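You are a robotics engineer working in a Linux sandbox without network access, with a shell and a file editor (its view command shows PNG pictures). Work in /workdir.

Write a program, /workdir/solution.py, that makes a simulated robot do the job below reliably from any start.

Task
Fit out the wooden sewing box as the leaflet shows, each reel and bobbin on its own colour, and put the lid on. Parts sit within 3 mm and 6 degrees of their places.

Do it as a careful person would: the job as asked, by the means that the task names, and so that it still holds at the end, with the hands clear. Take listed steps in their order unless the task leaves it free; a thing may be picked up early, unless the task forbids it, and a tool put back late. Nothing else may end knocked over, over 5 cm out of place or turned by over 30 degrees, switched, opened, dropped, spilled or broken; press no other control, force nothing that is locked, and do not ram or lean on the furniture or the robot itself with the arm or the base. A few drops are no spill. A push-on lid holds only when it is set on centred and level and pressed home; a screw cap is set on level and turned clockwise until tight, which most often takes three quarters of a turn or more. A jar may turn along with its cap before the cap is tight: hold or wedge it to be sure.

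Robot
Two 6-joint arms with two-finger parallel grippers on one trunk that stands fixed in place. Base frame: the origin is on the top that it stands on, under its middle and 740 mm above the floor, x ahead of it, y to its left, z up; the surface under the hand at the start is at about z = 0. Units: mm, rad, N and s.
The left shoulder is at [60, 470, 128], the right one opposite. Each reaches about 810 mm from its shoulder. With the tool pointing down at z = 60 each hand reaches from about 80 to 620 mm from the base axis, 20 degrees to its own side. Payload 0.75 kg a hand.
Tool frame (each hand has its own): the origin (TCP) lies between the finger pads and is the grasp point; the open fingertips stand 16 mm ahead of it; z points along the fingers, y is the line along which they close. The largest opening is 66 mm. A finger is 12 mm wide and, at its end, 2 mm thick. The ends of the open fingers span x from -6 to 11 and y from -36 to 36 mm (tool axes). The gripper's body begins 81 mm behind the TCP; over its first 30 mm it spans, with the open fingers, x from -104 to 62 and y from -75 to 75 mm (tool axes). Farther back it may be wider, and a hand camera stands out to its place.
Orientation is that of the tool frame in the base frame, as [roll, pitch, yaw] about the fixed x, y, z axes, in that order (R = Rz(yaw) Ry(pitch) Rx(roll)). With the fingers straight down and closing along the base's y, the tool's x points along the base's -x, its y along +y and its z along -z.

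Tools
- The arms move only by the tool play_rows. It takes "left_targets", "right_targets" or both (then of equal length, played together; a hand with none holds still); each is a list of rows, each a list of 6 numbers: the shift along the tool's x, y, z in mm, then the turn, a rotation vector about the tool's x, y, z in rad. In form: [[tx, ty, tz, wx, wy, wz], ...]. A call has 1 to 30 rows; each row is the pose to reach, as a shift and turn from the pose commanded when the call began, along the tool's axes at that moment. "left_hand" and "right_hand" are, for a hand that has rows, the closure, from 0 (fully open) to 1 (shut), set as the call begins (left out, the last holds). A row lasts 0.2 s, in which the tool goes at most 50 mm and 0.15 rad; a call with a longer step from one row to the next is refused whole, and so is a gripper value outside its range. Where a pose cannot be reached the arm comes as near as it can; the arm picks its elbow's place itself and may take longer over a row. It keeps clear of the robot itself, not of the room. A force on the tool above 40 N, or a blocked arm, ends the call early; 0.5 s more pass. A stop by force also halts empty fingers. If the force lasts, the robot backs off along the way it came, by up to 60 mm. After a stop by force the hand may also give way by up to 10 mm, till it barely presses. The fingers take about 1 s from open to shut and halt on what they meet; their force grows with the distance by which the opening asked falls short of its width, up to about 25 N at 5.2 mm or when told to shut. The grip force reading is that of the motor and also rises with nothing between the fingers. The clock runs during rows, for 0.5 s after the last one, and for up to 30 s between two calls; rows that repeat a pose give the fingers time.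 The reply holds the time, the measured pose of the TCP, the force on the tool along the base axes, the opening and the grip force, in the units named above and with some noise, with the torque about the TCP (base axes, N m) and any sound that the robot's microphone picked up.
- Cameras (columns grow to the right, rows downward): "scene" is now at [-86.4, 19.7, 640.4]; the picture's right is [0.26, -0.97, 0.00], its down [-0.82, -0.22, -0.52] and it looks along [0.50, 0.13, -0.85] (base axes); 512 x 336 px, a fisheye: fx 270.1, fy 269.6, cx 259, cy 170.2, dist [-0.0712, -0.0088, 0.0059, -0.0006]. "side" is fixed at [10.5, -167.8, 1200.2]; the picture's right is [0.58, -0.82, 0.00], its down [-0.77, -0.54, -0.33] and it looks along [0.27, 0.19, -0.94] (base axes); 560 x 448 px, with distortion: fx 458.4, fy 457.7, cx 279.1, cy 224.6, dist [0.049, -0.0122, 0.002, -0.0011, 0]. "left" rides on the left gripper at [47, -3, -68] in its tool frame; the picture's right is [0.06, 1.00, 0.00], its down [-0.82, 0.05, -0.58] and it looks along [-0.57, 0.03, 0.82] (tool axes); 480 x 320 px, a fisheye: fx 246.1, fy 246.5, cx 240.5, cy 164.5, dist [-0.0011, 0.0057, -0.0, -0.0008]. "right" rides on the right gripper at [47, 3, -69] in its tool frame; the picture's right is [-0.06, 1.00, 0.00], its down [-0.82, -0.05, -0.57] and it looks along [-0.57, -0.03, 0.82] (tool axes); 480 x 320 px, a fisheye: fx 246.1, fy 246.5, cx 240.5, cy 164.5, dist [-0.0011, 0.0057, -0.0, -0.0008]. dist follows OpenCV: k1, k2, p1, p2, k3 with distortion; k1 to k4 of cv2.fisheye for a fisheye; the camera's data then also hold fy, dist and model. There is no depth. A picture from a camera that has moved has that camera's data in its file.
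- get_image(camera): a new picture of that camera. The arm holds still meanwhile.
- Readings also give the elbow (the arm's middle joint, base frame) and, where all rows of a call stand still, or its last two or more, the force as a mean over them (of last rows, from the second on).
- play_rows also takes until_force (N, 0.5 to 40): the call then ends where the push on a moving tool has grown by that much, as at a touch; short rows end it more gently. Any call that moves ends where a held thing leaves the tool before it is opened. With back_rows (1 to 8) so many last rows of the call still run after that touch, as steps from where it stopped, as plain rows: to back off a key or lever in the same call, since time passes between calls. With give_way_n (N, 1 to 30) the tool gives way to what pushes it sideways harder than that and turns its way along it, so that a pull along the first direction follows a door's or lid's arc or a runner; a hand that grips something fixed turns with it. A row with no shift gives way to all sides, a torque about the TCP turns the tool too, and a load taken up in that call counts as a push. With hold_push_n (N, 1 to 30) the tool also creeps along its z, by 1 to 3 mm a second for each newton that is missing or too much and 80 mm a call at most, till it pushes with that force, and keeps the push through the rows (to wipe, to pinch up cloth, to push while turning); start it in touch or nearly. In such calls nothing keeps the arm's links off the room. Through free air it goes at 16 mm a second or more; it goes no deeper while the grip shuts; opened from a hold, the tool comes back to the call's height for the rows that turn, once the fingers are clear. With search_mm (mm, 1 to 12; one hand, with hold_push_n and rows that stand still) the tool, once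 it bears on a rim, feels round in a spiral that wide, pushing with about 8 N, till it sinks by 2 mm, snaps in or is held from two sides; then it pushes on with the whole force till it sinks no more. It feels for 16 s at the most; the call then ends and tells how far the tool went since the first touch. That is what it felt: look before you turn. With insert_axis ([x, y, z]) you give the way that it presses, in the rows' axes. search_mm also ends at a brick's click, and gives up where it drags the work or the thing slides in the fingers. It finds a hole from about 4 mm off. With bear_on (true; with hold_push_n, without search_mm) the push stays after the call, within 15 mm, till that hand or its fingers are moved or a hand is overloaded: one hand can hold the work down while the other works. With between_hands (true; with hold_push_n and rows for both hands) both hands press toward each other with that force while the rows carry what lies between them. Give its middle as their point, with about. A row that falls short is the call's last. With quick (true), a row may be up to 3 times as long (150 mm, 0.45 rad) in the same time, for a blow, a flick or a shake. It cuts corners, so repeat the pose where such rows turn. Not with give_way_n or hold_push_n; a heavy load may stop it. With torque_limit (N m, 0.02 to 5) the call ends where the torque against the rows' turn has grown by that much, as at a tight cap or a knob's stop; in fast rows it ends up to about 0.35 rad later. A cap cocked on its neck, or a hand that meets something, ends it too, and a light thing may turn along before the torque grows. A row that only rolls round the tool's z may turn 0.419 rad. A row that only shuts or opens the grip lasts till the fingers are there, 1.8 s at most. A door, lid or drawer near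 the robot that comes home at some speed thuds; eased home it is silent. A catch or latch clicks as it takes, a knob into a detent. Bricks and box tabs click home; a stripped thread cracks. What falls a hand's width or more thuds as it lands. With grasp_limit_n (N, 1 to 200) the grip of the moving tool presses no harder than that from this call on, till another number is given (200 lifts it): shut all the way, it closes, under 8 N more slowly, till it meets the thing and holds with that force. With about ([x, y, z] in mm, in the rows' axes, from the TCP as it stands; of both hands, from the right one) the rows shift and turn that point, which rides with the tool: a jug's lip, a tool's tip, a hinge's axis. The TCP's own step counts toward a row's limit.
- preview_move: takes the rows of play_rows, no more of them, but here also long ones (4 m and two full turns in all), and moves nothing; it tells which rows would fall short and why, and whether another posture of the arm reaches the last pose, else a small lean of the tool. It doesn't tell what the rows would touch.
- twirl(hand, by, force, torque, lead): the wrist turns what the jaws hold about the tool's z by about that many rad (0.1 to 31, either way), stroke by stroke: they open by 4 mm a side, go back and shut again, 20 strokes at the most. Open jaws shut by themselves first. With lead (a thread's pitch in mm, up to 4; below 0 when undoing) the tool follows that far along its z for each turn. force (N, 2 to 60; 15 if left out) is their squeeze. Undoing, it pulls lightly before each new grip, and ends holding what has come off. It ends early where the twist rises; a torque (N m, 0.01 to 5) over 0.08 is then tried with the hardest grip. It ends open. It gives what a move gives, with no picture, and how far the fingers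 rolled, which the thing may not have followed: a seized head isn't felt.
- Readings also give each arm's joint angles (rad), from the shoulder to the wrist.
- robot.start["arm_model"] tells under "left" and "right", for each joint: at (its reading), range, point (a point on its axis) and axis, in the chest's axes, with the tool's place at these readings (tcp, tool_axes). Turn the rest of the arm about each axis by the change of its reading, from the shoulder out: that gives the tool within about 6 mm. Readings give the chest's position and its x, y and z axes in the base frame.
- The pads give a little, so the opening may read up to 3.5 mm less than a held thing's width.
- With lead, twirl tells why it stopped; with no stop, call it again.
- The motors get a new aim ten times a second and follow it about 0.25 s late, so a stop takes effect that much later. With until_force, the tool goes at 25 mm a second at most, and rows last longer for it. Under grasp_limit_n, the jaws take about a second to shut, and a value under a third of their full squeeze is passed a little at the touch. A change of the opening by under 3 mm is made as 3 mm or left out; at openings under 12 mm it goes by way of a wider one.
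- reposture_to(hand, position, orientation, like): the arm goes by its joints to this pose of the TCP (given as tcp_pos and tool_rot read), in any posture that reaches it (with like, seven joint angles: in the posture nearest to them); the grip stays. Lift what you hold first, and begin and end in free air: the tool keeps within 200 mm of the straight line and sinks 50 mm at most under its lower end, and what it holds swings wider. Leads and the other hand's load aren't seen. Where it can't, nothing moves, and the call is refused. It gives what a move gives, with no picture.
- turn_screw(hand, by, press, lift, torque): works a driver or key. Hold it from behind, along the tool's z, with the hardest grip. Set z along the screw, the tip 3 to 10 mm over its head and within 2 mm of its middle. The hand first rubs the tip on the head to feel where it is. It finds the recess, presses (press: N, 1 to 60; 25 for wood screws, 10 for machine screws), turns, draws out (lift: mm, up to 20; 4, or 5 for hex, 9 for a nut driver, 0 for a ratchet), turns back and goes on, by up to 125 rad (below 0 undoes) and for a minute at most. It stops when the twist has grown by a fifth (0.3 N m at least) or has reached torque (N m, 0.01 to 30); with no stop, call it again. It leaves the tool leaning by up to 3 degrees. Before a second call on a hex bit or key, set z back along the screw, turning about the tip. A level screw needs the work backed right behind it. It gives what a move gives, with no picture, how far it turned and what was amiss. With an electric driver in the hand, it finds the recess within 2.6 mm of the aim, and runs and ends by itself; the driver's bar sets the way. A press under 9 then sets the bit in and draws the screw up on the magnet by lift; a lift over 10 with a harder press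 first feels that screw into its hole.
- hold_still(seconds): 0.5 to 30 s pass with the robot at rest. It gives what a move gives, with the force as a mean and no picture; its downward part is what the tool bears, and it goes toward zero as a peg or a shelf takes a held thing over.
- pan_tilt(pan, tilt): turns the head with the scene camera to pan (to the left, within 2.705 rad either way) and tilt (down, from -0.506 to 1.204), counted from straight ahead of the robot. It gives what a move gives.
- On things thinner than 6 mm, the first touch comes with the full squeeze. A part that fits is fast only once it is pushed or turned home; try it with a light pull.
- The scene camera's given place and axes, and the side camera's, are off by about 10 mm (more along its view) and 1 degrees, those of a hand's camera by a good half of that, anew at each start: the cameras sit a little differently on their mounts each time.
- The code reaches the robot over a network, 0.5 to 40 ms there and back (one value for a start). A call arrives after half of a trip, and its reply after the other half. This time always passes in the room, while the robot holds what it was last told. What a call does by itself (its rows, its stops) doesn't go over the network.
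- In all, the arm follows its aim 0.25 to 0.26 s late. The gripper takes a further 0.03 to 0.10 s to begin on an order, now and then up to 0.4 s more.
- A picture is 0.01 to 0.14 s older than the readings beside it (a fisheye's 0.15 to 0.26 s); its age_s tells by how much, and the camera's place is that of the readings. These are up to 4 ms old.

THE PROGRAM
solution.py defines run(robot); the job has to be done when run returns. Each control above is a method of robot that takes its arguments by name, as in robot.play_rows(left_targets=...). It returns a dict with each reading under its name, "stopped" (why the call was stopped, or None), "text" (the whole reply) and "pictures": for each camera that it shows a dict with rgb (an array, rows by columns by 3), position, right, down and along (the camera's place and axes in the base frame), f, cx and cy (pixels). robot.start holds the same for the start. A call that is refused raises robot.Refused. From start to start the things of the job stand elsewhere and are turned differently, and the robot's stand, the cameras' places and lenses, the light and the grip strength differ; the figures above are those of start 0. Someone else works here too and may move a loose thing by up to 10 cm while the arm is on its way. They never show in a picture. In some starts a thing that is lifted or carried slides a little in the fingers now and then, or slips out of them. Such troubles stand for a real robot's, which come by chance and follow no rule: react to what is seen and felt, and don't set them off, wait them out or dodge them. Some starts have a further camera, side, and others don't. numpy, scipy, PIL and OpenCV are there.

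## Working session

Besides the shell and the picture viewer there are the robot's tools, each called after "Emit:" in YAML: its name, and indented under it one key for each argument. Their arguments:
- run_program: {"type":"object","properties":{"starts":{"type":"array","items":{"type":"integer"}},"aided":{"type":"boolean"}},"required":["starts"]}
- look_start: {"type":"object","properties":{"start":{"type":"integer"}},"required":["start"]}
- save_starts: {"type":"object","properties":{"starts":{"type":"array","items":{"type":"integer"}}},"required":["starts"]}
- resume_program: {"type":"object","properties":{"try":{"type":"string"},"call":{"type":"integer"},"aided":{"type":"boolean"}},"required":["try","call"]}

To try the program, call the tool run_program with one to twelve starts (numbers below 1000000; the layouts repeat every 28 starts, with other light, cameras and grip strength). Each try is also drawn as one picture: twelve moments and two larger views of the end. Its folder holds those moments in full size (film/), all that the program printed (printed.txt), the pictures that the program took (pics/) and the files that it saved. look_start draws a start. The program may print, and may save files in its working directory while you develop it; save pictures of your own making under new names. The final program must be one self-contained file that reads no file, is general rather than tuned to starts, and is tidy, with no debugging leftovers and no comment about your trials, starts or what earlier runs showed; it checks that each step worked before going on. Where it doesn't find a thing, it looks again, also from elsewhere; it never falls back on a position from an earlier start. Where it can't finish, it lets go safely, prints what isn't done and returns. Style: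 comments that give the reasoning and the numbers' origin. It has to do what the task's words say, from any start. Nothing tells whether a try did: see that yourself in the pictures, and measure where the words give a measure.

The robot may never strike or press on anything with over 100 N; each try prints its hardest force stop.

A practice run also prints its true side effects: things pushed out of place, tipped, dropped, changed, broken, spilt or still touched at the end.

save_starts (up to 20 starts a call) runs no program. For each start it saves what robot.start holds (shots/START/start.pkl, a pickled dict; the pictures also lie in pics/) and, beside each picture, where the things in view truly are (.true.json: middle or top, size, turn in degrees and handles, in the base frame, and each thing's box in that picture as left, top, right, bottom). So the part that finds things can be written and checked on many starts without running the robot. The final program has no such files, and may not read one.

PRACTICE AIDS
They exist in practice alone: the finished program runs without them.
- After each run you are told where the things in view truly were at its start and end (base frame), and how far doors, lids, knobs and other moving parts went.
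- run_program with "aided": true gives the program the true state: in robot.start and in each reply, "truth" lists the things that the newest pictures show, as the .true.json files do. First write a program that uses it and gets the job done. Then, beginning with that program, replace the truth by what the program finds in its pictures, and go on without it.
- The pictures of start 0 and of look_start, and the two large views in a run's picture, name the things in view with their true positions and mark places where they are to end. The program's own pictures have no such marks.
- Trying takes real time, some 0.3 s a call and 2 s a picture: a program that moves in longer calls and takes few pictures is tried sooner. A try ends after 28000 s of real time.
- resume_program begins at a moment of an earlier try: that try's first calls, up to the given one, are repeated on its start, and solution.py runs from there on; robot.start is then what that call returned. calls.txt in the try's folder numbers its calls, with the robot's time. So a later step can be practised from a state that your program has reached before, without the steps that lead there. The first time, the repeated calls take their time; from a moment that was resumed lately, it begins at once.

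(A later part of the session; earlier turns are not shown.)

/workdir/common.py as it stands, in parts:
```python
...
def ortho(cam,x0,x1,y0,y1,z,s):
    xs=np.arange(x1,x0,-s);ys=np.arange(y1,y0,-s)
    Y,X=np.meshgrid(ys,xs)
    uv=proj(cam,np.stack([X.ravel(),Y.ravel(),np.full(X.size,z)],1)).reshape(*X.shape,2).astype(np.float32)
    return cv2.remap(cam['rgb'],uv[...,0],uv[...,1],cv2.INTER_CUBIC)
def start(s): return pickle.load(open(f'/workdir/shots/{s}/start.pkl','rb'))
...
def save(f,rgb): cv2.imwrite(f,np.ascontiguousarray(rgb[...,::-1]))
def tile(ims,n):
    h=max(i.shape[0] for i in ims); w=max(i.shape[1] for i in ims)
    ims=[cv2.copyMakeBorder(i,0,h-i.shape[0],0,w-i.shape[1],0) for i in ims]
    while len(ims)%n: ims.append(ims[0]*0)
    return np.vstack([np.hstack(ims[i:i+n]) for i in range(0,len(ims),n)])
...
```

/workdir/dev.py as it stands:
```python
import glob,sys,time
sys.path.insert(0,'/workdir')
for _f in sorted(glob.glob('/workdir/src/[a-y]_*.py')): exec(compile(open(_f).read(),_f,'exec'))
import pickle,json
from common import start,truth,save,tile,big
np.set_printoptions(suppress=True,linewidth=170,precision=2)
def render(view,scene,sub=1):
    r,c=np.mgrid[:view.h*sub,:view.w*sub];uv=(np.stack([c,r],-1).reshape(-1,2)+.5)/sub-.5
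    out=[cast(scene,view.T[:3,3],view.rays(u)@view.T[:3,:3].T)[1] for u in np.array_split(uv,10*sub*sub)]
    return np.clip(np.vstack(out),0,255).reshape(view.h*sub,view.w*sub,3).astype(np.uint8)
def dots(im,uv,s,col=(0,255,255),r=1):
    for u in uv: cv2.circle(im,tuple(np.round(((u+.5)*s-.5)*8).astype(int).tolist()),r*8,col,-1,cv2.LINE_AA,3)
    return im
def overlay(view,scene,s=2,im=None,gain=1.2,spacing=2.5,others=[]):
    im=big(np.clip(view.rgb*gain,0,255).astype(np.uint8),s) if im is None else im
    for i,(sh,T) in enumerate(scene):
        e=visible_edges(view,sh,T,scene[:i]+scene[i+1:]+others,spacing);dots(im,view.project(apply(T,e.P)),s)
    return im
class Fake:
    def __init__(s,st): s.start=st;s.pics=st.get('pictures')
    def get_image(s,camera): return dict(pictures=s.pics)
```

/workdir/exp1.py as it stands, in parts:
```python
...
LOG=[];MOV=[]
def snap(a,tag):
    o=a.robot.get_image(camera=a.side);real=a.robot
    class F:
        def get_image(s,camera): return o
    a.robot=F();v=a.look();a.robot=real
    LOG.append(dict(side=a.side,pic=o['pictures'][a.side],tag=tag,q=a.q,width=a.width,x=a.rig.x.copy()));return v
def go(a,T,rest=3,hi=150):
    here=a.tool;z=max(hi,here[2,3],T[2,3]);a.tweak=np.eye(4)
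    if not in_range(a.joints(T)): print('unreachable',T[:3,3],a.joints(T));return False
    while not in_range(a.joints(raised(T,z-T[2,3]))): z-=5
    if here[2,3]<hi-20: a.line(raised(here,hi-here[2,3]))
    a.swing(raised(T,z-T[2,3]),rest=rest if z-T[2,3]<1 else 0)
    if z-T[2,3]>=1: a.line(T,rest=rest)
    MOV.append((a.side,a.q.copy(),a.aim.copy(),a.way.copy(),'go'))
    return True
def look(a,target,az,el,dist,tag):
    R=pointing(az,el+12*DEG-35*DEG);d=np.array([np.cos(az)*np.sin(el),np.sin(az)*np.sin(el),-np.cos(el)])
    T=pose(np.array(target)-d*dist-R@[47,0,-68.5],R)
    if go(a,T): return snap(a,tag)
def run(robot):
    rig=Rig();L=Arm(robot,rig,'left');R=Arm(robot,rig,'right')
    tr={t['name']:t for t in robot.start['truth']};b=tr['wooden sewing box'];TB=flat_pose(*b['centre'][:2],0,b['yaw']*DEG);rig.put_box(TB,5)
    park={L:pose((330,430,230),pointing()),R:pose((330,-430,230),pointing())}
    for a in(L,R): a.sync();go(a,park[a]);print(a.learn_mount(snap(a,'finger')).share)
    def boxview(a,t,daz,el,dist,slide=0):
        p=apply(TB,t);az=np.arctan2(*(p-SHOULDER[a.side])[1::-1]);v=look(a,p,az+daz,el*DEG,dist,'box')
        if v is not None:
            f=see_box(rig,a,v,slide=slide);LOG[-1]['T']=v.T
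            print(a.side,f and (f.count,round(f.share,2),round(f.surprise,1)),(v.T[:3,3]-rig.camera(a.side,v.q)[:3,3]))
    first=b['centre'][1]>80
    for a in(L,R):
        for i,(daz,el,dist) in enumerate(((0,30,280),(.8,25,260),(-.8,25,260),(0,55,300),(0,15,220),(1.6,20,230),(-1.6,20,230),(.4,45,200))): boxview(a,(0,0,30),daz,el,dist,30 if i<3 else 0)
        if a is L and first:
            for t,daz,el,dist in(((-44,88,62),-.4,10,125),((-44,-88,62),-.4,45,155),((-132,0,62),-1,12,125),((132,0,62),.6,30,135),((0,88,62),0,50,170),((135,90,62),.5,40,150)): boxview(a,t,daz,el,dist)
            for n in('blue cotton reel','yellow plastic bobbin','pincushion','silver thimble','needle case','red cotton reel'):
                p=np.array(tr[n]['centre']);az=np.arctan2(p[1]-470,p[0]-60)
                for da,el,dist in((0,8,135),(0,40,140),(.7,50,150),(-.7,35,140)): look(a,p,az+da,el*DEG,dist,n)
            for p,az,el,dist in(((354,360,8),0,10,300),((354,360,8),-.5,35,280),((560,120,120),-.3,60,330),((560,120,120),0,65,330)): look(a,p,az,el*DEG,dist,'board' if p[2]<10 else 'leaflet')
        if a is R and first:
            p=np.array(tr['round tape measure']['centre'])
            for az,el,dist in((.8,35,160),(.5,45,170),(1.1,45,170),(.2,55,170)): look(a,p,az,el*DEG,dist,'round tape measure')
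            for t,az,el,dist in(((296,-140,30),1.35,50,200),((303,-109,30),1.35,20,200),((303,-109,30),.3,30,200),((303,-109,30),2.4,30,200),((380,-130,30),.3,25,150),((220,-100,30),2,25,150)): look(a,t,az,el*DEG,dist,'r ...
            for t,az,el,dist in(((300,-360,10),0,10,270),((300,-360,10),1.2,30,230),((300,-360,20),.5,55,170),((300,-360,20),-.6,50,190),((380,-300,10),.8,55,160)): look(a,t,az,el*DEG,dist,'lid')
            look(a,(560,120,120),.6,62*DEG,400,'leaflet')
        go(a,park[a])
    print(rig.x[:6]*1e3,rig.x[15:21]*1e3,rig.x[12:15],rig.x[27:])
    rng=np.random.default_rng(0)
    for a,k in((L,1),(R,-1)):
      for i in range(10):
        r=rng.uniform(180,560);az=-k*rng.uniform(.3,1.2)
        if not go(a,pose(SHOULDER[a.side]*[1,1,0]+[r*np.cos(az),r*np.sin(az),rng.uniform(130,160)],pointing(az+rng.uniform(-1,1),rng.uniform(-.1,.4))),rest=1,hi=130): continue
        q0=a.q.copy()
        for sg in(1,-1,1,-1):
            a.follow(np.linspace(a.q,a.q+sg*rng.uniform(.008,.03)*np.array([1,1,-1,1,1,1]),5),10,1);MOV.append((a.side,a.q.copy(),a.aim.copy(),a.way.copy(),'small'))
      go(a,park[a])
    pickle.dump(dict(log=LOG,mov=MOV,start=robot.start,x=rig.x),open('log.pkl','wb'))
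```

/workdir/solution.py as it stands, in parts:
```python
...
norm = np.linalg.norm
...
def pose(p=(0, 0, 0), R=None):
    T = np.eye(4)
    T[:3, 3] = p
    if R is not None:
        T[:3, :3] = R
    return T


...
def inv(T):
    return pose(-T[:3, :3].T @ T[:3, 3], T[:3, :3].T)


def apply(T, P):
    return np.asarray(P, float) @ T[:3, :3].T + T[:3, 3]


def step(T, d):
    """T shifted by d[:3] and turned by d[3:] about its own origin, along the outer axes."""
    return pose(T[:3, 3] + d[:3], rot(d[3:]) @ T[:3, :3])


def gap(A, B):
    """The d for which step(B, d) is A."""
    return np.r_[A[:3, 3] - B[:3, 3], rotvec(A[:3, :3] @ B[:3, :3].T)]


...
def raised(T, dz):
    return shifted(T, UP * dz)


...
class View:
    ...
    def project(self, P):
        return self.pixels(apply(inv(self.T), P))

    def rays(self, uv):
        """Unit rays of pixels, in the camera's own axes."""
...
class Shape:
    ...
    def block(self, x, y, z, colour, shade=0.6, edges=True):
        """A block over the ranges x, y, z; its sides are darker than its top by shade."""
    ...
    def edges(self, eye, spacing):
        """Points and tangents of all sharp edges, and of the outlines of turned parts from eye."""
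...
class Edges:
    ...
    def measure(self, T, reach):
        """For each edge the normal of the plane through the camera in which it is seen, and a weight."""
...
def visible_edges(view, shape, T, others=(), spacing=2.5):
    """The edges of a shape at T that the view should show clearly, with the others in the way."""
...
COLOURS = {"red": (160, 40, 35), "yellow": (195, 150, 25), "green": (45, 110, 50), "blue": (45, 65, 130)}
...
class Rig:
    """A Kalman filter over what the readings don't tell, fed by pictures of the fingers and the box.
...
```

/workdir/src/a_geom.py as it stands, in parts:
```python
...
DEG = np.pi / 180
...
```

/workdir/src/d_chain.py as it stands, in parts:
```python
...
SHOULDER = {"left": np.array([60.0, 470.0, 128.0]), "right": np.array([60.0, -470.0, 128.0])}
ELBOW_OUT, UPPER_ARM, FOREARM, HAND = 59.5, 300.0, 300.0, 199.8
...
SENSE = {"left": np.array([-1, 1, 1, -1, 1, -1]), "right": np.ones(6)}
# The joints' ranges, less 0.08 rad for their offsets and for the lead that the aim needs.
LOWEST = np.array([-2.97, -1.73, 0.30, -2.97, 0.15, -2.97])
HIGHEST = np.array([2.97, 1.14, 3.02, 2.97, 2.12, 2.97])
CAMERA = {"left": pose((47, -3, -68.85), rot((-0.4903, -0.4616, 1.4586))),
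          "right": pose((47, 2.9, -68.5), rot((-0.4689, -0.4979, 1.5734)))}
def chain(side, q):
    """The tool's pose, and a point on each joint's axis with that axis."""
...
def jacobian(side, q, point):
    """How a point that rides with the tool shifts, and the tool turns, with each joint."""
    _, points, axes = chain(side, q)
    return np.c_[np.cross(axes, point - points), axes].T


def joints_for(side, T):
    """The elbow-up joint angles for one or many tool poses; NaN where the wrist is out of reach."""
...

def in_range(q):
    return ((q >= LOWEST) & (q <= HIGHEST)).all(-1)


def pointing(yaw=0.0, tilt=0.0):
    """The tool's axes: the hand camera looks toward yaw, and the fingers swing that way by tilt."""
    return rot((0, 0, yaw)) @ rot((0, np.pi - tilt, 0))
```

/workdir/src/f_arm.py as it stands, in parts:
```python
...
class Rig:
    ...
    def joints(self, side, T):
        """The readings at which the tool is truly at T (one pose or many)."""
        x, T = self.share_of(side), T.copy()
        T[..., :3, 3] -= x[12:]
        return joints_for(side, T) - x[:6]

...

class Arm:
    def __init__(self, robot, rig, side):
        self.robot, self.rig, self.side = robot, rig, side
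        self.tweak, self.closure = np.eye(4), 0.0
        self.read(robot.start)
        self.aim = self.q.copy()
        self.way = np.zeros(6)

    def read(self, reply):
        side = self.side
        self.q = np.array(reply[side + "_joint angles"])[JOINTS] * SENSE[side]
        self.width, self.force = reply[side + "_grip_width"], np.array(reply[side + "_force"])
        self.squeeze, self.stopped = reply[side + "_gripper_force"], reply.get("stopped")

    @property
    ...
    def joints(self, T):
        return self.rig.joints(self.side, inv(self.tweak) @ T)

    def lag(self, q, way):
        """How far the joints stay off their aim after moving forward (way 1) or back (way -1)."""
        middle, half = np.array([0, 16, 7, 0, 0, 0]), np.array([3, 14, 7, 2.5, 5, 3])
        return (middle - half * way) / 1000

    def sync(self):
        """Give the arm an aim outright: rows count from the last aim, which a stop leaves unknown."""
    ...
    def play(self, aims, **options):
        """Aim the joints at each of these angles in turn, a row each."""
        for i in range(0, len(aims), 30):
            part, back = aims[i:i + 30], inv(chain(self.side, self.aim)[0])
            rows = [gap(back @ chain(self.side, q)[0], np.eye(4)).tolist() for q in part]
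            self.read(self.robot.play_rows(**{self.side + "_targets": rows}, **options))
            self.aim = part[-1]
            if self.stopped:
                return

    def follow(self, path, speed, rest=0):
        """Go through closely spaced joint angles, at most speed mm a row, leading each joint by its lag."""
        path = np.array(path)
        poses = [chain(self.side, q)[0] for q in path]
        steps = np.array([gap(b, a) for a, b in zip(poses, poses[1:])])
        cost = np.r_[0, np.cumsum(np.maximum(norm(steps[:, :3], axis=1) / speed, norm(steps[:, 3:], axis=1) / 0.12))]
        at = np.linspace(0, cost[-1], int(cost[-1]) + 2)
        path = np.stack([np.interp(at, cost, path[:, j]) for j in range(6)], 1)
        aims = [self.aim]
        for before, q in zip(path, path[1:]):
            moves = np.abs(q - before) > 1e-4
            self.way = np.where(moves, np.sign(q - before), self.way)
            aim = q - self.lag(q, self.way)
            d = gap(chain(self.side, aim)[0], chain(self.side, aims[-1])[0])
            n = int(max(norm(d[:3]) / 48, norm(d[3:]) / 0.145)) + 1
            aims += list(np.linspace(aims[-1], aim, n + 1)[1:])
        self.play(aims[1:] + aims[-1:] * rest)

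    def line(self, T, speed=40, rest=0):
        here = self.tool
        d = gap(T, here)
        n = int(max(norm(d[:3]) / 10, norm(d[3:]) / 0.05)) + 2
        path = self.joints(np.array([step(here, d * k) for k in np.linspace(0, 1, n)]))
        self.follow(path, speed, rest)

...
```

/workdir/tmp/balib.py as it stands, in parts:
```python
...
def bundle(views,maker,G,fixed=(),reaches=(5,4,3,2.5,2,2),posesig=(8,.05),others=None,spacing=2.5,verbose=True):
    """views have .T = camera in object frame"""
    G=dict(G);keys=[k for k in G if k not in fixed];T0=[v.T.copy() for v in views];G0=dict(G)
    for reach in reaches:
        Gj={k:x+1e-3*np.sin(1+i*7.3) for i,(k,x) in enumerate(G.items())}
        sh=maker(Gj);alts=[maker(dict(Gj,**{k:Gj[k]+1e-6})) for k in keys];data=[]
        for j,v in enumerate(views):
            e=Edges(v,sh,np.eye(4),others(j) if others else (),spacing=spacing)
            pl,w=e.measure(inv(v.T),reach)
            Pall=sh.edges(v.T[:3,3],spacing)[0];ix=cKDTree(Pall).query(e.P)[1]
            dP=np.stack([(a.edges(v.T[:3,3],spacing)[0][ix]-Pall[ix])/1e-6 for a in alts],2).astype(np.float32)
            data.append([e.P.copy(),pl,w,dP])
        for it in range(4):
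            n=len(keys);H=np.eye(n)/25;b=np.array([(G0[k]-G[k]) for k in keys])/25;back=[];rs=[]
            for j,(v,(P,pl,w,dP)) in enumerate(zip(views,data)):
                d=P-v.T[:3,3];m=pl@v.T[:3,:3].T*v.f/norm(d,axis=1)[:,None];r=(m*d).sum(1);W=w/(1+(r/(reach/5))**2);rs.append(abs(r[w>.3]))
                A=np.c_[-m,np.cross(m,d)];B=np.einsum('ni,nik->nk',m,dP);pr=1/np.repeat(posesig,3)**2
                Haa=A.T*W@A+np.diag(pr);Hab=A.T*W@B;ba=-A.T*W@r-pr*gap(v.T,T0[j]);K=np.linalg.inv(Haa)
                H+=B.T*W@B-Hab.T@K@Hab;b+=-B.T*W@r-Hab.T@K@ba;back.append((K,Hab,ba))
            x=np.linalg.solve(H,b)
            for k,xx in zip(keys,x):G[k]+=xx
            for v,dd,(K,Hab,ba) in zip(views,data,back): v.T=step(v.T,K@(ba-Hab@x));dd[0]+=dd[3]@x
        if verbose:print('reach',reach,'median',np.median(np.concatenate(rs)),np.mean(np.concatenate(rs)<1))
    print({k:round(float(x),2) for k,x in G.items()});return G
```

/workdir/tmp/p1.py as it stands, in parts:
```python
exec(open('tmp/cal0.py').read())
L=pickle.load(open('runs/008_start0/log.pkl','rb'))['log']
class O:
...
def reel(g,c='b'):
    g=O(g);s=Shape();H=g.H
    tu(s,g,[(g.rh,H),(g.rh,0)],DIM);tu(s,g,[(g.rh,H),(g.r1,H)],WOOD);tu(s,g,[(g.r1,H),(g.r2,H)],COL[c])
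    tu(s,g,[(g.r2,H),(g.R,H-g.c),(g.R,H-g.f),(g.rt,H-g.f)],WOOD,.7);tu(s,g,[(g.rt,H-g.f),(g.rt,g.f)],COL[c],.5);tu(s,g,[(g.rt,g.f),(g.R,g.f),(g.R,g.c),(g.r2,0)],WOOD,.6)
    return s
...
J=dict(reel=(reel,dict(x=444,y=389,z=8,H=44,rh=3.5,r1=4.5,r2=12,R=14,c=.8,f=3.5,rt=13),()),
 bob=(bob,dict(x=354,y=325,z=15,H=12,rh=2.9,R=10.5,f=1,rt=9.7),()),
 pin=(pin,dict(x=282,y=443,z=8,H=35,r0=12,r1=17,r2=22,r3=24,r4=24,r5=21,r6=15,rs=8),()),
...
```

```bash
cd /workdir && cat > tmp/k5.py <<'E'
from dev import *
R=[]
for s in(3,22):
  D=pickle.load(open(f'runs/009_start{s}/log.pkl','rb'))
  for side,q,aim,way,tag in D['mov']:
    R.append(np.r_[(q-aim)*1e3,way,59.5*np.cos(q[1])+300*np.sin(q[1]),300*np.sin(q[1]+q[2]),200*np.sin(q[1]+q[2]+q[4])])
R=np.array(R)
for j in range(6):
  for w in(1,-1):
    k=R[:,6+j]==w
    for A in ([np.ones((k.sum(),1))] if j!=1 else [np.c_[np.ones(k.sum()),R[k,12]/100],np.c_[np.ones(k.sum()),(R[k,12]+R[k,13])/100]]):
        c=np.linalg.lstsq(A,R[k,j],rcond=None)[0];print(j,w,c,np.std(R[k,j]-A@c).round(1))
E
./py tmp/k5.py
python - <<'E'
s=open('src/d_chain.py').read()
a=s.index("# The joints' ranges");b=s.index("CAMERA =")
s=s[:a]+'''# The joints' ranges, less a margin for the lead that the aim needs. Past 1.34 rad toward the
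# middle the robot holds its waist back for its own safety; the elbow and the wrist stay bent.
RANGE = {"left": np.array([[-1.32, -1.73, 0.36, -2.97, 0.2, -2.97], [1.2, 1.14, 3.0, 2.97, 2.14, 2.97]]),
         "right": np.array([[-1.2, -1.73, 0.36, -2.97, 0.2, -2.97], [1.32, 1.14, 3.0, 2.97, 2.14, 2.97]])}
'''+s[b:]
s=s.replace('''def in_range(q):
    return ((q >= LOWEST) & (q <= HIGHEST)).all(-1)''','''def slack(side, q):
    """How far the joints are from the nearest end of a range; below zero where they are past it."""
    return np.nan_to_num(np.minimum(q - RANGE[side][0], RANGE[side][1] - q).min(-1), nan=-1.0)''')
open('src/d_chain.py','w').write(s)
s=open('src/f_arm.py').read()
s=s.replace('''class Arm:
''','''class Trouble(Exception):
    """A step did not go as planned."""


class Arm:
''')
s=s.replace('''        middle, half = np.array([0, 16, 7, 0, 0, 0]), np.array([3, 14, 7, 2.5, 5, 3])
        return (middle - half * way) / 1000
''','''        # In mrad, from the readings. The shoulder's sag and friction grow as the elbow swings out.
        out = ELBOW_OUT * np.cos(q[1]) + UPPER_ARM * np.sin(q[1])
        middle, half = np.array([0, 14 + 0.04 * out, 6.5, 0, 0, 0]), np.array([2.3, 15 + 0.016 * out, 7.3, 2.5, 4, 2.7])
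        return (middle - half * way) / 1000
''')
s=s.replace('''            self.read(self.robot.play_rows(**{self.side + "_targets": rows}, **options))
            self.aim = part[-1]
            if self.stopped:
                return
''','''            reply = self.robot.play_rows(**{self.side + "_targets": rows}, **options)
            self.read(reply)
            self.aim = part[-1]
            if reply["stopped"] or "out of reach" in reply["text"]:
                self.sync()
                raise Trouble(reply["stopped"] or "the arm was held back")
''')
s=s.replace('''        self.squeeze, self.stopped = reply[side + "_gripper_force"], reply.get("stopped")
''','')
s=s.replace('''            d = gap(chain(self.side, aim)[0], chain(self.side, aims[-1])[0])
            n = int(max(norm(d[:3]) / 48, norm(d[3:]) / 0.145)) + 1
''','''            d = gap(chain(self.side, aim)[0], chain(self.side, aims[-1])[0])
            n = int(max(norm(d[:3]) / 46, norm(d[3:]) / 0.14)) + 1
''')
open('src/f_arm.py','w').write(s)
s=open('exp1.py').read()
s=s.replace("not in_range(a.joints(T))","slack(a.side,a.joints(T))<0").replace("not in_range(a.joints(raised(T,z-T[2,3])))","slack(a.side,a.joints(raised(T,z-T[2,3])))<0")
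s=s.replace("((-132,0,62),-1,12,125)","((-132,0,62),-1,40,145)")
a=s.index("    rng=np.random");b=s.index("    pickle.dump")
s=s[:a]+'''    rng=np.random.default_rng(0);FINE=[]
    for a,k in((L,1),):
      for i in range(8):
        r=rng.uniform(380,560);az=-k*rng.uniform(.5,1.2)
        T0=pose(SHOULDER[a.side]*[1,1,0]+[r*np.cos(az),r*np.sin(az),rng.uniform(120,130)],pointing(az+rng.uniform(-1,1),rng.uniform(0,.3)))
        if not go(a,T0,rest=1,hi=130): continue
        for rep in range(2):
          tip=np.array([0,0,35.]);goal=apply(a.tool,tip)+np.r_[rng.normal(0,1.5,2),0];errs=[]
          for it in range(7):
            e=(goal-apply(a.tool,tip));errs.append(norm(e[:2]).round(1))
            J=jacobian(a.side,a.q,apply(a.tool,tip))[:2,[3,4]];d=np.linalg.solve(J,e[:2]);aim=a.aim.copy()
            for j,dj in zip((3,4),d):
                if abs(dj)<.0009: continue
                if np.sign(dj)==a.way[j]: aim[j]+=dj
                else: a.way[j]=np.sign(dj);aim[j]=a.q[j]+dj-.5*a.lag(a.q,a.way)[j]
            q0=a.q.copy();a.play([aim]*2);FINE.append((q0,d,aim,a.q.copy()))
          print('fine',np.array(errs))
    go(L,park[L])
'''+s[b:].replace("mov=MOV","mov=MOV,fine=FINE")
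open('exp1.py','w').write(s)
E
cat src/[a-y]_*.py exp1.py > solution.py
```

```text
0 1 [-1.88] 2.3
0 -1 [2.93] 2.5
1 1 [-1.55  3.09] 2.8
1 1 [-10.06   2.96] 2.9
1 -1 [29.53  6.87] 4.2
1 -1 [10.18  6.68] 4.3
2 1 [-0.85] 5.0
2 -1 [13.74] 5.4
3 1 [-2.64] 2.9
3 -1 [2.55] 3.1
4 1 [-3.58] 4.2
4 -1 [4.75] 4.2
5 1 [-2.1] 3.7
5 -1 [3.13] 4.1
```

Emit:
run_program:
  starts: [0]
  aided: true

```text
start 0: the program crashed; ended at 22 s after 17 calls; force stops 0; side effects: none; picture: runs/012_start0/film.png
truly, at the start (base frame, mm): wooden sewing box middle [238.0, 85.0, 34.0], turned -5.0 degrees; long divider middle [296.0, -140.0, 30.0], turned -13.0 degrees; short divider middle [303.0, -109.0, 30.0], turned -13.0 degrees; short divider middle [310.0, -78.0, 30.0], turned -13.0 degrees; red cotton reel middle [151.0, 360.0, 22.0], turned -7.0 degrees; red plastic bobbin middle [354.0, 265.0, 21.0], turned -90.0 degrees; blue cotton reel middle [444.0, 389.0, 30.0], turned 32.0 degrees; blue plastic bobbin middle [354.0, 445.0, 21.0], turned -90.0 degrees; green cotton reel middle [229.0, 552.0, 22.0], turned -65.0 degrees; green plastic bobbin middle [354.0, 385.0, 21.0], turned -90.0 degrees; yellow cotton reel middle [560.0, 431.0, 22.0], turned 176.0 degrees; yellow plastic bobbin middle [354.0, 325.0, 21.0], turned -90.0 degrees; pincushion middle [282.0, 443.0, 26.0], turned -90.0 degrees; round tape measure middle [471.0, -34.0, 11.0], turned 32.0 degrees; silver thimble middle [292.0, 556.0, 11.0], turned -156.0 degrees; needle case middle [440.0, 257.0, 33.0], turned 51.0 degrees
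truly, at the end (base frame, mm): wooden sewing box middle [238.0, 85.0, 34.0], turned -5.0 degrees; long divider middle [296.0, -140.0, 30.0], turned -13.0 degrees; short divider middle [303.0, -109.0, 30.0], turned -13.0 degrees; short divider middle [310.0, -78.0, 30.0], turned -13.0 degrees; red cotton reel middle [151.0, 360.0, 22.0], turned -7.0 degrees; red plastic bobbin middle [354.0, 265.0, 21.0], turned -90.0 degrees; blue cotton reel middle [444.0, 389.0, 30.0], turned 32.0 degrees; blue plastic bobbin middle [354.0, 445.0, 21.0], turned -90.0 degrees; green cotton reel middle [229.0, 552.0, 22.0], turned -65.0 degrees; green plastic bobbin middle [354.0, 385.0, 21.0], turned -90.0 degrees; yellow cotton reel middle [560.0, 431.0, 22.0], turned 176.0 degrees; yellow plastic bobbin middle [354.0, 325.0, 21.0], turned -90.0 degrees; pincushion middle [282.0, 443.0, 26.0], turned -90.0 degrees; round tape measure middle [471.0, -34.0, 11.0], turned 32.0 degrees; silver thimble middle [292.0, 556.0, 11.0], turned -156.0 degrees; needle case middle [440.0, 257.0, 33.0], turned 51.0 degrees
0.96
1.0
left (1787, np.float64(0.87), np.float64(1.2)) [-0.05  0.01 -0.02]
left (1870, np.float64(0.87), np.float64(2.1)) [-0.08 -0.45  0.1 ]
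left (1868, np.float64(0.85), np.float64(4.6)) [ 0.18  0.03 -0.52]
Traceback (most recent call last):
  File "solution.py", line 787, in run
    for i,(daz,el,dist) in enumerate(((0,30,280),(.8,25,260),(-.8,25,260),(0,55,300),(0,15,220),(1.6,20,230),(-1.6,20,230),(.4,45,200))): boxview(a,(0,0,30),daz,el,dist,30 if i<3 else 0)
                                                                                                                                          ~~~~~~~^^^^^^^^^^^^^^^^^^^^^^^^^^^^^^^^^^^^^^^^^
  File "solution.py", line 781, in boxview
    p=apply(TB,t);az=np.arctan2(*(p-SHOULDER[a.side])[1::-1]);v=look(a,p,az+daz,el*DEG,dist,'box')
                                                                ~~~~^^^^^^^^^^^^^^^^^^^^^^^^^^^^^^
  File "solution.py", line 774, in look
    if go(a,T): return snap(a,tag)
       ~~^^^^^
  File "solution.py", line 767, in go
    a.swing(raised(T,z-T[2,3]),rest=rest if z-T[2,3]<1 else 0)
    ~~~~~~~^^^^^^^^^^^^^^^^^^^^^^^^^^^^^^^^^^^^^^^^^^^^^^^^^^^
  File "solution.py", line 676, in swing
    self.follow(np.linspace(self.q, self.joints(T), 25), 42, rest)
    ~~~~~~~~~~~^^^^^^^^^^^^^^^^^^^^^^^^^^^^^^^^^^^^^^^^^^^^^^^^^^^
  File "solution.py", line 666, in follow
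    self.play(aims[1:] + aims[-1:] * rest)
    ~~~~~~~~~^^^^^^^^^^^^^^^^^^^^^^^^^^^^^
  File "solution.py", line 648, in play
    raise Trouble(reply["stopped"] or "the arm was held back")
<run_path>.Trouble: stopped in row 8 (left hand): the arm was blocked (upper arm on something outside); the commanded pose is now the measured one
```

```bash
cd /workdir && cat > tmp/t.py <<'E'
from dev import *
from common import ortho
ims=[]
for s in (0,5,8,10,12,13,16,21,25,27):
    c=start(s)['pictures']['side'];im=ortho(c,-150,900,-750,850,0,3.2).copy()
    for x in(0,700): cv2.line(im,(0,int((900-x)/3.2)),(600,int((900-x)/3.2)),(0,255,255))
    for y in(600,-520): cv2.line(im,(int((850-y)/3.2),0),(int((850-y)/3.2),600),(0,255,255))
    c=start(s)['pictures']['scene'];im=ortho(c,-150,900,-750,850,0,3.2).copy()
    for x in(0,700): cv2.line(im,(0,int((900-x)/3.2)),(600,int((900-x)/3.2)),(0,255,255))
    for y in(600,-520): cv2.line(im,(int((850-y)/3.2),0),(int((850-y)/3.2),600),(0,255,255))
    ims.append(im)
save('tmp/a.png',tile(ims[:9],3))
p=np.array([238,85,30.]);az=np.arctan2(85-470,238-60);el=55*DEG
R=pointing(az,el+12*DEG-35*DEG);d=np.array([np.cos(az)*np.sin(el),np.sin(az)*np.sin(el),-np.cos(el)]);T=pose(p-d*300-R@[47,0,-68.5],R);q=joints_for('left',T);print(q,chain('left',q)[1])
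E
./py tmp/t.py
```

```text
[-1.14 -0.69  2.46  0.    0.82 -0.  ] [[ 60.   470.   128.  ]
 [ 60.   470.   128.  ]
 [ -1.07 602.08 397.01]
 [122.4  335.04 338.33]
 [122.4  335.04 338.33]
 [122.4  335.04 338.33]]
```

View /workdir/tmp/a.png

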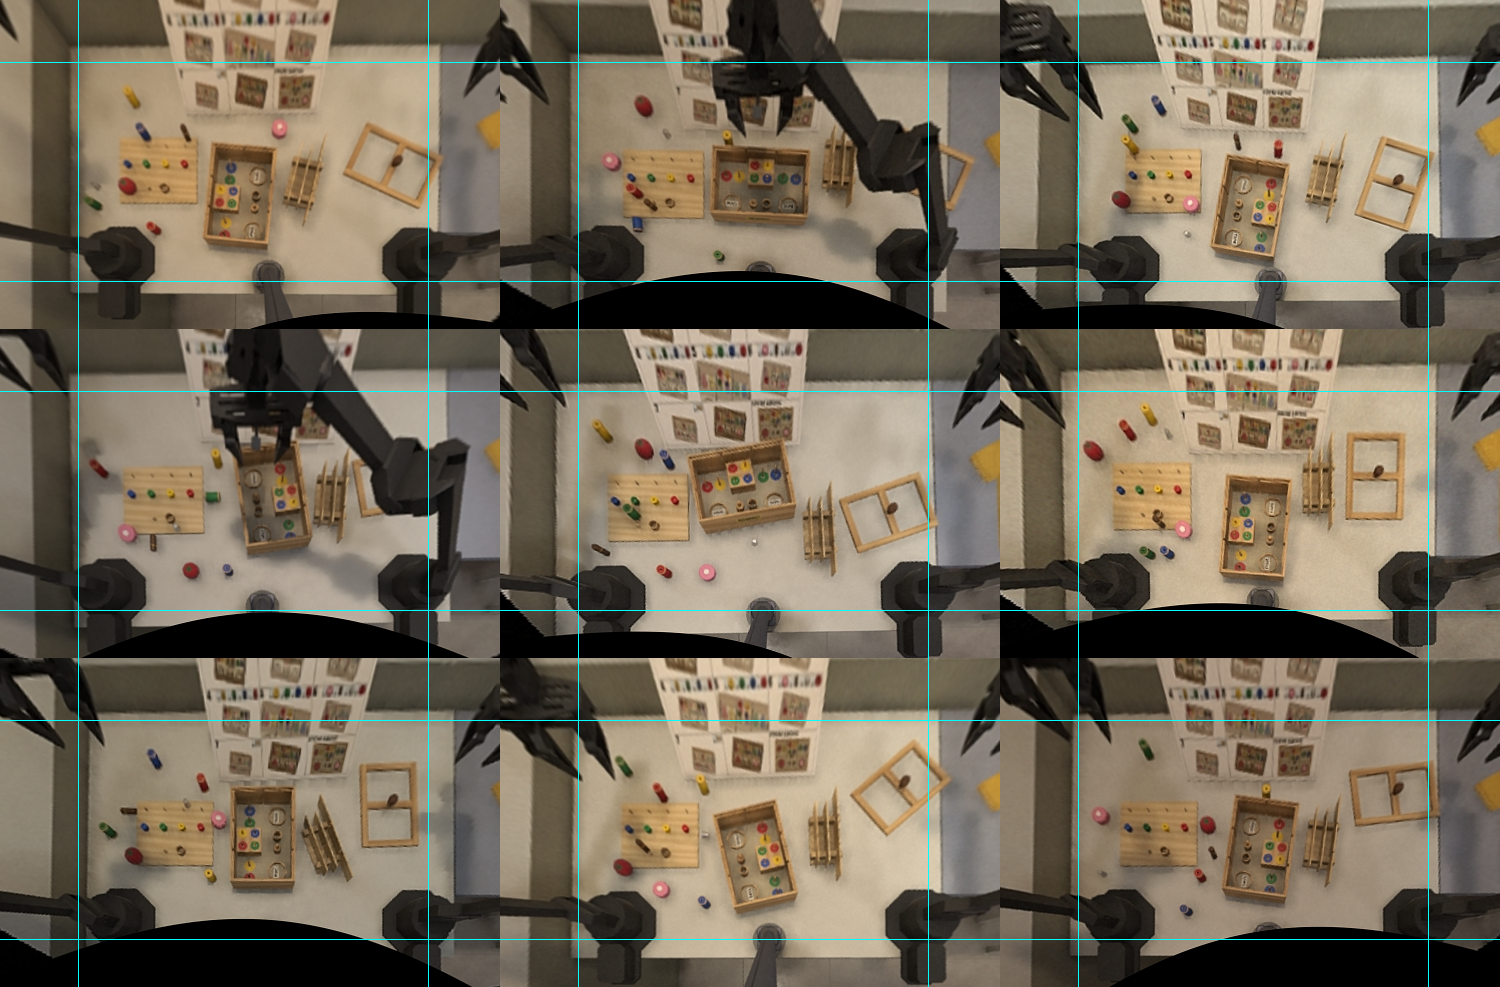

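```bash
cd /workdir && python - <<'E'
s=open('exp1.py').read()
s=s.replace("    if slack(a.side,a.joints(T))<0:","    if slack(a.side,a.joints(T))<0 or chain(a.side,a.joints(T))[1][2,1]>560:")
s=s.replace("def run(robot):","def run(robot):\n    try: run2(robot)\n    finally: pickle.dump(dict(log=LOG,mov=MOV,fine=FINE,start=robot.start),open('log.pkl','wb'))\nFINE=[]\ndef run2(robot):").replace(";FINE=[]","")
s=s[:s.rindex("    pickle.dump")]
open('exp1.py','w').write(s)
s=open('src/f_arm.py').read()
s=s.replace("middle, half = np.array([0, 14 + 0.04 * out, 6.5, 0, 0, 0]), np.array([2.3, 15 + 0.016 * out, 7.3, 2.5, 4, 2.7])","middle = np.array([0.5, 14 + 0.05 * out, 6.5, 0, 0.5, 0.5])\n        half = np.array([2.4, 15.5 + 0.019 * out, 7.3, 2.6, 4.2, 2.6])")
open('src/f_arm.py','w').write(s)
E
cat src/[a-y]_*.py exp1.py > solution.py
```

```text
(no output)
```

Emit:
run_program:
  starts: [0]
  aided: true

```text
start 0: the program crashed; ended at 168 s after 132 calls; force stops 0; side effects: none; picture: runs/013_start0/film.png
truly, at the start (base frame, mm): wooden sewing box middle [238.0, 85.0, 34.0], turned -5.0 degrees; long divider middle [296.0, -140.0, 30.0], turned -13.0 degrees; short divider middle [303.0, -109.0, 30.0], turned -13.0 degrees; short divider middle [310.0, -78.0, 30.0], turned -13.0 degrees; red cotton reel middle [151.0, 360.0, 22.0], turned -7.0 degrees; red plastic bobbin middle [354.0, 265.0, 21.0], turned -90.0 degrees; blue cotton reel middle [444.0, 389.0, 30.0], turned 32.0 degrees; blue plastic bobbin middle [354.0, 445.0, 21.0], turned -90.0 degrees; green cotton reel middle [229.0, 552.0, 22.0], turned -65.0 degrees; green plastic bobbin middle [354.0, 385.0, 21.0], turned -90.0 degrees; yellow cotton reel middle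 [560.0, 431.0, 22.0], turned 176.0 degrees; yellow plastic bobbin middle [354.0, 325.0, 21.0], turned -90.0 degrees; pincushion middle [282.0, 443.0, 26.0], turned -90.0 degrees; round tape measure middle [471.0, -34.0, 11.0], turned 32.0 degrees; silver thimble middle [292.0, 556.0, 11.0], turned -156.0 degrees; needle case middle [440.0, 257.0, 33.0], turned 51.0 degrees
truly, at the end (base frame, mm): wooden sewing box middle [238.0, 85.0, 34.0], turned -5.0 degrees; long divider middle [296.0, -140.0, 30.0], turned -13.0 degrees; short divider middle [303.0, -109.0, 30.0], turned -13.0 degrees; short divider middle [310.0, -78.0, 30.0], turned -13.0 degrees; red cotton reel middle [151.0, 360.0, 22.0], turned -7.0 degrees; red plastic bobbin middle [354.0, 265.0, 21.0], turned -90.0 degrees; blue cotton reel middle [444.0, 389.0, 30.0], turned 32.0 degrees; blue plastic bobbin middle [354.0, 445.0, 21.0], turned -90.0 degrees; green cotton reel middle [229.0, 552.0, 22.0], turned -65.0 degrees; green plastic bobbin middle [354.0, 385.0, 21.0], turned -90.0 degrees; yellow cotton reel middle [560.0, 431.0, 22.0], turned 176.0 degrees; yellow plastic bobbin middle [354.0, 325.0, 21.0], turned -90.0 degrees; pincushion middle [282.0, 443.0, 26.0], turned -90.0 degrees; round tape measure middle [471.0, -34.0, 11.0], turned 32.0 degrees; silver thimble middle [292.0, 556.0, 11.0], turned -156.0 degrees; needle case middle [440.0, 257.0, 33.0], turned 51.0 degrees
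0.94
1.0
left (1780, np.float64(0.87), np.float64(1.2)) [-0.04  0.01 -0.02]
left (1876, np.float64(0.88), np.float64(4.1)) [-0.13 -0.65  0.15]
left (1890, np.float64(0.84), np.float64(2.5)) [ 0.13  0.14 -0.34]
unreachable [166.83 238.93 168.89] [-1.13 -0.69  2.46 -0.02  0.83 -0.01]
left (1721, np.float64(0.88), np.float64(2.7)) [ 0.05 -0.43 -0.02]
left (1680, np.float64(0.88), np.float64(0.4)) [-0.14 -0.14 -0.04]
left (1690, np.float64(0.86), np.float64(1.1)) [ 0.01 -0.16 -0.19]
unreachable [184.58 133.55 125.52] [-1.33 -0.13  2.13  0.27  0.86 -0.76]
left (1323, np.float64(0.81), np.float64(4.3)) [-0.1  -0.25 -0.02]
left (1011, np.float64(0.84), np.float64(6.0)) [-0.24  0.1  -0.05]
left (832, np.float64(0.81), np.float64(0.9)) [0.3  0.02 0.14]
left (657, np.float64(0.8), np.float64(2.5)) [-0.36 -0.04 -0.16]
left (1297, np.float64(0.82), np.float64(12.1)) [-0.55  0.48 -0.32]
left (687, np.float64(0.87), np.float64(2.5)) [-0.32 -0.07 -0.22]
unreachable [135.05 379.28  77.48] [-0.87 -1.08  2.83 -0.02  1.1  -0.01]
unreachable [109.74 367.49  78.72] [-1.99 -0.83  2.81  0.46  1.34 -1.98]
Traceback (most recent call last):
  File "solution.py", line 777, in run
    try: run2(robot)
         ~~~~^^^^^^^
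  File "solution.py", line 797, in run2
    for da,el,dist in((0,8,135),(0,40,140),(.7,50,150),(-.7,35,140)): look(a,p,az+da,el*DEG,dist,n)
                                                                      ~~~~^^^^^^^^^^^^^^^^^^^^^^^^^
  File "solution.py", line 775, in look
    if go(a,T): return snap(a,tag)
       ~~^^^^^
  File "solution.py", line 769, in go
    if z-T[2,3]>=1: a.line(T,rest=rest)
                    ~~~~~~^^^^^^^^^^^^^
  File "solution.py", line 674, in line
    self.follow(path, speed, rest)
    ~~~~~~~~~~~^^^^^^^^^^^^^^^^^^^
  File "solution.py", line 667, in follow
    self.play(aims[1:] + aims[-1:] * rest)
    ~~~~~~~~~^^^^^^^^^^^^^^^^^^^^^^^^^^^^^
  File "solution.py", line 649, in play
    raise Trouble(reply["stopped"] or "the arm was held back")
<run_path>.Trouble: the arm was held back
```

```bash
cd /workdir && python - <<'E'
s=open('exp1.py').read()
a=s.index("            for t,daz,el,dist in(((-44,88");b=s.index("            for p,az,el,dist in(((354,360")
s=s[:a]+s[b:]
s=s.replace("    if go(a,T): return snap(a,tag)","    try:\n        if go(a,T): return snap(a,tag)\n    except Trouble as e: print(tag,e)")
s=s.replace("print(a.side,f and","0 and print(a.side,f and")
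s=s.replace("((560,120,120),-.3,60,330),((560,120,120),0,65,330)","((560,120,120),-.5,55,330),((560,120,120),0,55,330),((560,200,60),-.2,50,200)")
open('exp1.py','w').write(s)
E
cat src/[a-y]_*.py exp1.py > solution.py
cat > tmp/cal0.py <<'E'
from dev import *
from scipy.spatial import cKDTree
def logview(e,x=None):
    rig=Rig();rig.x=e['x'] if x is None else x
    a=Arm.__new__(Arm);a.rig=rig;a.side=e['side'];a.tweak=np.eye(4);a.width=e['width'];a.robot=Fake({});a.robot.pics={a.side:e['pic']};return a.look()
def crop(v,scene,p,h=56,s=3,sp=2,others=[]):
    im=overlay(v,scene,s,spacing=sp,others=others);uv=(v.project(np.array(p,float))+.5)*s
    return cv2.getRectSubPix(im,(2*h*s,2*h*s),tuple(map(float,uv)))[::-1,::-1]
def tripoint(views,uvs):
    A=np.zeros((3,3));b=np.zeros(3)
    for v,uv in zip(views,uvs):
        d=v.T[:3,:3]@v.rays(np.array(uv,float));Pm=np.eye(3)-np.outer(d,d);A+=Pm;b+=Pm@v.T[:3,3]
    return np.linalg.solve(A,b)
def bundle(views,maker,G,fixed=(),reaches=(5,4,3,2.5,2,2),posesig=(8,.05),others=None,spacing=2.5,verbose=True):
    G=dict(G);keys=[k for k in G if k not in fixed];T0=[getattr(v,'T0',v.T).copy() for v in views];G0=dict(G);I=np.eye(4)
    for v,T in zip(views,T0): v.T0=T
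    for reach in reaches:
        Gj={k:x+1e-3*np.sin(1+i*7.3) for i,(k,x) in enumerate(G.items())}
        sh=maker(Gj);alts=[maker(dict(Gj,**{k:Gj[k]+1e-6})) for k in keys];data=[]
        for j,v in enumerate(views):
            e=visible_edges(v,sh,I,others or (),spacing=spacing)
            pl,w=e.measure(I,reach)
            Pall=sh.edges(v.T[:3,3],spacing)[0];ix=cKDTree(Pall).query(e.P)[1]
            dP=np.stack([(a.edges(v.T[:3,3],spacing)[0][ix]-Pall[ix])/1e-6 for a in alts],2).astype(np.float32)
            data.append([e.P.copy(),pl@v.T[:3,:3],w,dP])
        for it in range(4):
            n=len(keys);H=np.eye(n)/25;b=np.array([(G0[k]-G[k]) for k in keys])/25;back=[];rs=[]
            for j,(v,(P,pl,w,dP)) in enumerate(zip(views,data)):
                d=P-v.T[:3,3];m=pl@v.T[:3,:3].T*v.f/norm(d,axis=1)[:,None];r=(m*d).sum(1);W=w/(1+(r/(reach/5))**2);rs.append(abs(r[w>.3]))
                A=np.c_[-m,np.cross(m,d)];B=np.einsum('ni,nik->nk',m,dP);pr=1/np.repeat(posesig,3)**2
                Haa=A.T*W@A+np.diag(pr);Hab=A.T*W@B;ba=-A.T*W@r-pr*gap(v.T,T0[j]);K=np.linalg.inv(Haa)
                H+=B.T*W@B-Hab.T@K@Hab;b+=-B.T*W@r-Hab.T@K@ba;back.append((K,Hab,ba))
            x=np.linalg.solve(H,b)
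            for k,xx in zip(keys,x):G[k]+=xx
            for v,dd,(K,Hab,ba) in zip(views,data,back): v.T=step(v.T,K@(ba-Hab@x));dd[0]+=dd[3]@x
    if verbose: print({k:round(float(x),2) for k,x in G.items()},'median',np.median(np.concatenate(rs)).round(2),np.mean(np.concatenate(rs)<1).round(2))
    return G
class O:
    def __init__(s,g): s.__dict__.update(g)
COL={k[0]:v for k,v in COLOURS.items()}
E
python - <<'E'
s=open('/workdir/tmp/p1.py').read()
s=s.replace("runs/008_start0","runs/013_start0")
a=s.index("ims=[]")
s=s[:a]+'''ims=[]
J['reelr']=(lambda g:reel(g,'r'),dict(J['reel'][1],x=151,y=360,z=0),())
N=dict(reel='blue cotton reel',bob='yellow plastic bobbin',pin='pincushion',thim='silver thimble',needle='needle case')
for n,tag in N.items():
    mk,g,fx=J[n]
    V=[logview(e) for e in L if e['tag']==tag]
    oth=[(Shape().block((200,470),(230,480),(0,7.5),(200,155,90),edges=False),np.eye(4))] if n in('bob','pin') else None
    g['z']-=2.6
    g=bundle(V,mk,g,[k for k in g if k not in'xyz'],(10,8,5,3),(.7,.003),oth,1.2,False)
    g=bundle(V,mk,g,fx,(3,2,2,1.5),(.3,.001),oth,1.2)
    for v in (V[0],V[2]): ims.append(crop(v,[(mk(g),np.eye(4))],(g['x'],g['y'],g['z']+g['H']/2),44))
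save('tmp/a.png',tile(ims,5))
'''
s=s.replace("rh=2.9,R=10.5,f=1,rt=9.7),()","rh=2.9,R=10.5,f=1,rt=9.7),('rh',)")
open('/workdir/tmp/p1.py','w').write(s)
E
./py tmp/p1.py
```

```text
{'x': 446.72, 'y': 388.5, 'z': 8.19, 'H': 43.7, 'rh': 3.24, 'r1': 4.39, 'r2': 11.3, 'R': 13.89, 'c': 0.51, 'f': 3.04, 'rt': 12.92} median 0.14 0.94
{'x': 356.48, 'y': 324.88, 'z': 15.19, 'H': 10.85, 'rh': 2.9, 'R': 10.02, 'f': 0.01, 'rt': 9.63} median 0.2 0.97
{'x': 284.53, 'y': 442.41, 'z': 9.09, 'H': 33.67, 'r0': 12.0, 'r1': 17.0, 'r2': 23.8, 'r3': 24.28, 'r4': 23.57, 'r5': 22.2, 'r6': 16.55, 'rs': 7.15} median 0.39 0.88
{'x': 295.91, 'y': 559.32, 'z': -10.32, 'H': 20.79, 'R': 10.0, 'r1': 10.11, 'r2': 7.49, 'h2': 15.98, 'r3': 4.56} median 0.35 0.81
{'x': 442.51, 'y': 256.8, 'z': 7.03, 'H': 50.57, 'r0': 7.3, 'R': 8.6, 'R2': 8.76, 'a': 31.03, 'b': 36.55, 'h2': 45.84, 'r3': 7.27} median 0.17 0.94
```

Emit:
run_program:
  starts: [0]
  aided: true

```text
start 0: the program ran to its end; ended at 286 s after 235 calls; force stops 0; side effects: none; picture: runs/014_start0/film.png
truly, at the start (base frame, mm): wooden sewing box middle [238.0, 85.0, 34.0], turned -5.0 degrees; long divider middle [296.0, -140.0, 30.0], turned -13.0 degrees; short divider middle [303.0, -109.0, 30.0], turned -13.0 degrees; short divider middle [310.0, -78.0, 30.0], turned -13.0 degrees; red cotton reel middle [151.0, 360.0, 22.0], turned -7.0 degrees; red plastic bobbin middle [354.0, 265.0, 21.0], turned -90.0 degrees; blue cotton reel middle [444.0, 389.0, 30.0], turned 32.0 degrees; blue plastic bobbin middle [354.0, 445.0, 21.0], turned -90.0 degrees; green cotton reel middle [229.0, 552.0, 22.0], turned -65.0 degrees; green plastic bobbin middle [354.0, 385.0, 21.0], turned -90.0 degrees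; yellow cotton reel middle [560.0, 431.0, 22.0], turned 176.0 degrees; yellow plastic bobbin middle [354.0, 325.0, 21.0], turned -90.0 degrees; pincushion middle [282.0, 443.0, 26.0], turned -90.0 degrees; round tape measure middle [471.0, -34.0, 11.0], turned 32.0 degrees; silver thimble middle [292.0, 556.0, 11.0], turned -156.0 degrees; needle case middle [440.0, 257.0, 33.0], turned 51.0 degrees
truly, at the end (base frame, mm): wooden sewing box middle [238.0, 85.0, 34.0], turned -5.0 degrees; long divider middle [296.0, -140.0, 30.0], turned -13.0 degrees; short divider middle [303.0, -109.0, 30.0], turned -13.0 degrees; short divider middle [310.0, -78.0, 30.0], turned -13.0 degrees; red cotton reel middle [151.0, 360.0, 22.0], turned -7.0 degrees; red plastic bobbin middle [354.0, 265.0, 21.0], turned -90.0 degrees; blue cotton reel middle [444.0, 389.0, 30.0], turned 32.0 degrees; blue plastic bobbin middle [354.0, 445.0, 21.0], turned -90.0 degrees; green cotton reel middle [229.0, 552.0, 22.0], turned -65.0 degrees; green plastic bobbin middle [354.0, 385.0, 21.0], turned -90.0 degrees; yellow cotton reel middle [560.0, 431.0, 22.0], turned 176.0 degrees; yellow plastic bobbin middle [354.0, 325.0, 21.0], turned -90.0 degrees; pincushion middle [282.0, 443.0, 26.0], turned -90.0 degrees; round tape measure middle [471.0, -34.0, 11.0], turned 32.0 degrees; silver thimble middle [292.0, 556.0, 11.0], turned -156.0 degrees; needle case middle [440.0, 257.0, 33.0], turned 51.0 degrees
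0.95
1.0
unreachable [166.83 238.93 168.89] [-1.13 -0.69  2.46 -0.02  0.83 -0.01]
unreachable [184.58 133.55 125.52] [-1.33 -0.13  2.13  0.27  0.86 -0.76]
unreachable [183.78  58.11 198.82] [1.34 0.79 0.42 0.02 1.88 0.88]
unreachable [231.91  66.02 168.13] [1.25  nan  nan  nan  nan  nan]
unreachable [271.93  75.2  175.26] [1.21  nan  nan  nan  nan  nan]
unreachable [204.7   96.76 175.26] [1.29  nan  nan  nan  nan  nan]
[-7.84  2.53 -7.33 15.04 -8.92 11.98] [  8.62   0.86  -1.   -50.22  20.9    1.13] [-0.13 -0.26 -0.25] [ -0.02   0.37  -1.25 239.63  83.83  -0.1 ]
fine [2.  0.6 1.3 0.2 0.2 0.2 0.2]
fine [1.8 1.8 0.3 0.3 0.4 0.3 0.3]
fine [2.2 0.8 0.2 0.4 0.4 0.7 1.2]
fine [0.9 0.9 1.8 1.2 1.7 1.4 0.6]
fine [1.5 1.1 0.9 0.7 0.9 0.7 0.9]
fine [1.1 0.9 1.5 1.  0.5 0.1 0.9]
fine [0.8 0.6 0.5 0.5 0.5 1.3 1.5]
fine [0.6 0.7 0.6 0.6 1.5 1.3 0.4]
fine [3.  0.4 1.5 0.8 0.7 1.1 1.1]
fine [1.2 3.5 0.9 0.6 0.3 0.3 0.3]
fine [1.9 2.1 0.7 0.6 0.6 0.9 0.6]
fine [1.  0.9 0.9 0.3 0.3 0.3 1.9]
fine [1.2 0.9 0.4 0.4 0.9 0.5 1. ]
fine [3.1 1.4 0.6 0.5 0.5 0.5 1.3]
fine [3.4 1.8 0.9 0.7 1.  0.7 1.1]
fine [1.  1.3 1.3 1.1 1.2 1.4 1. ]
```

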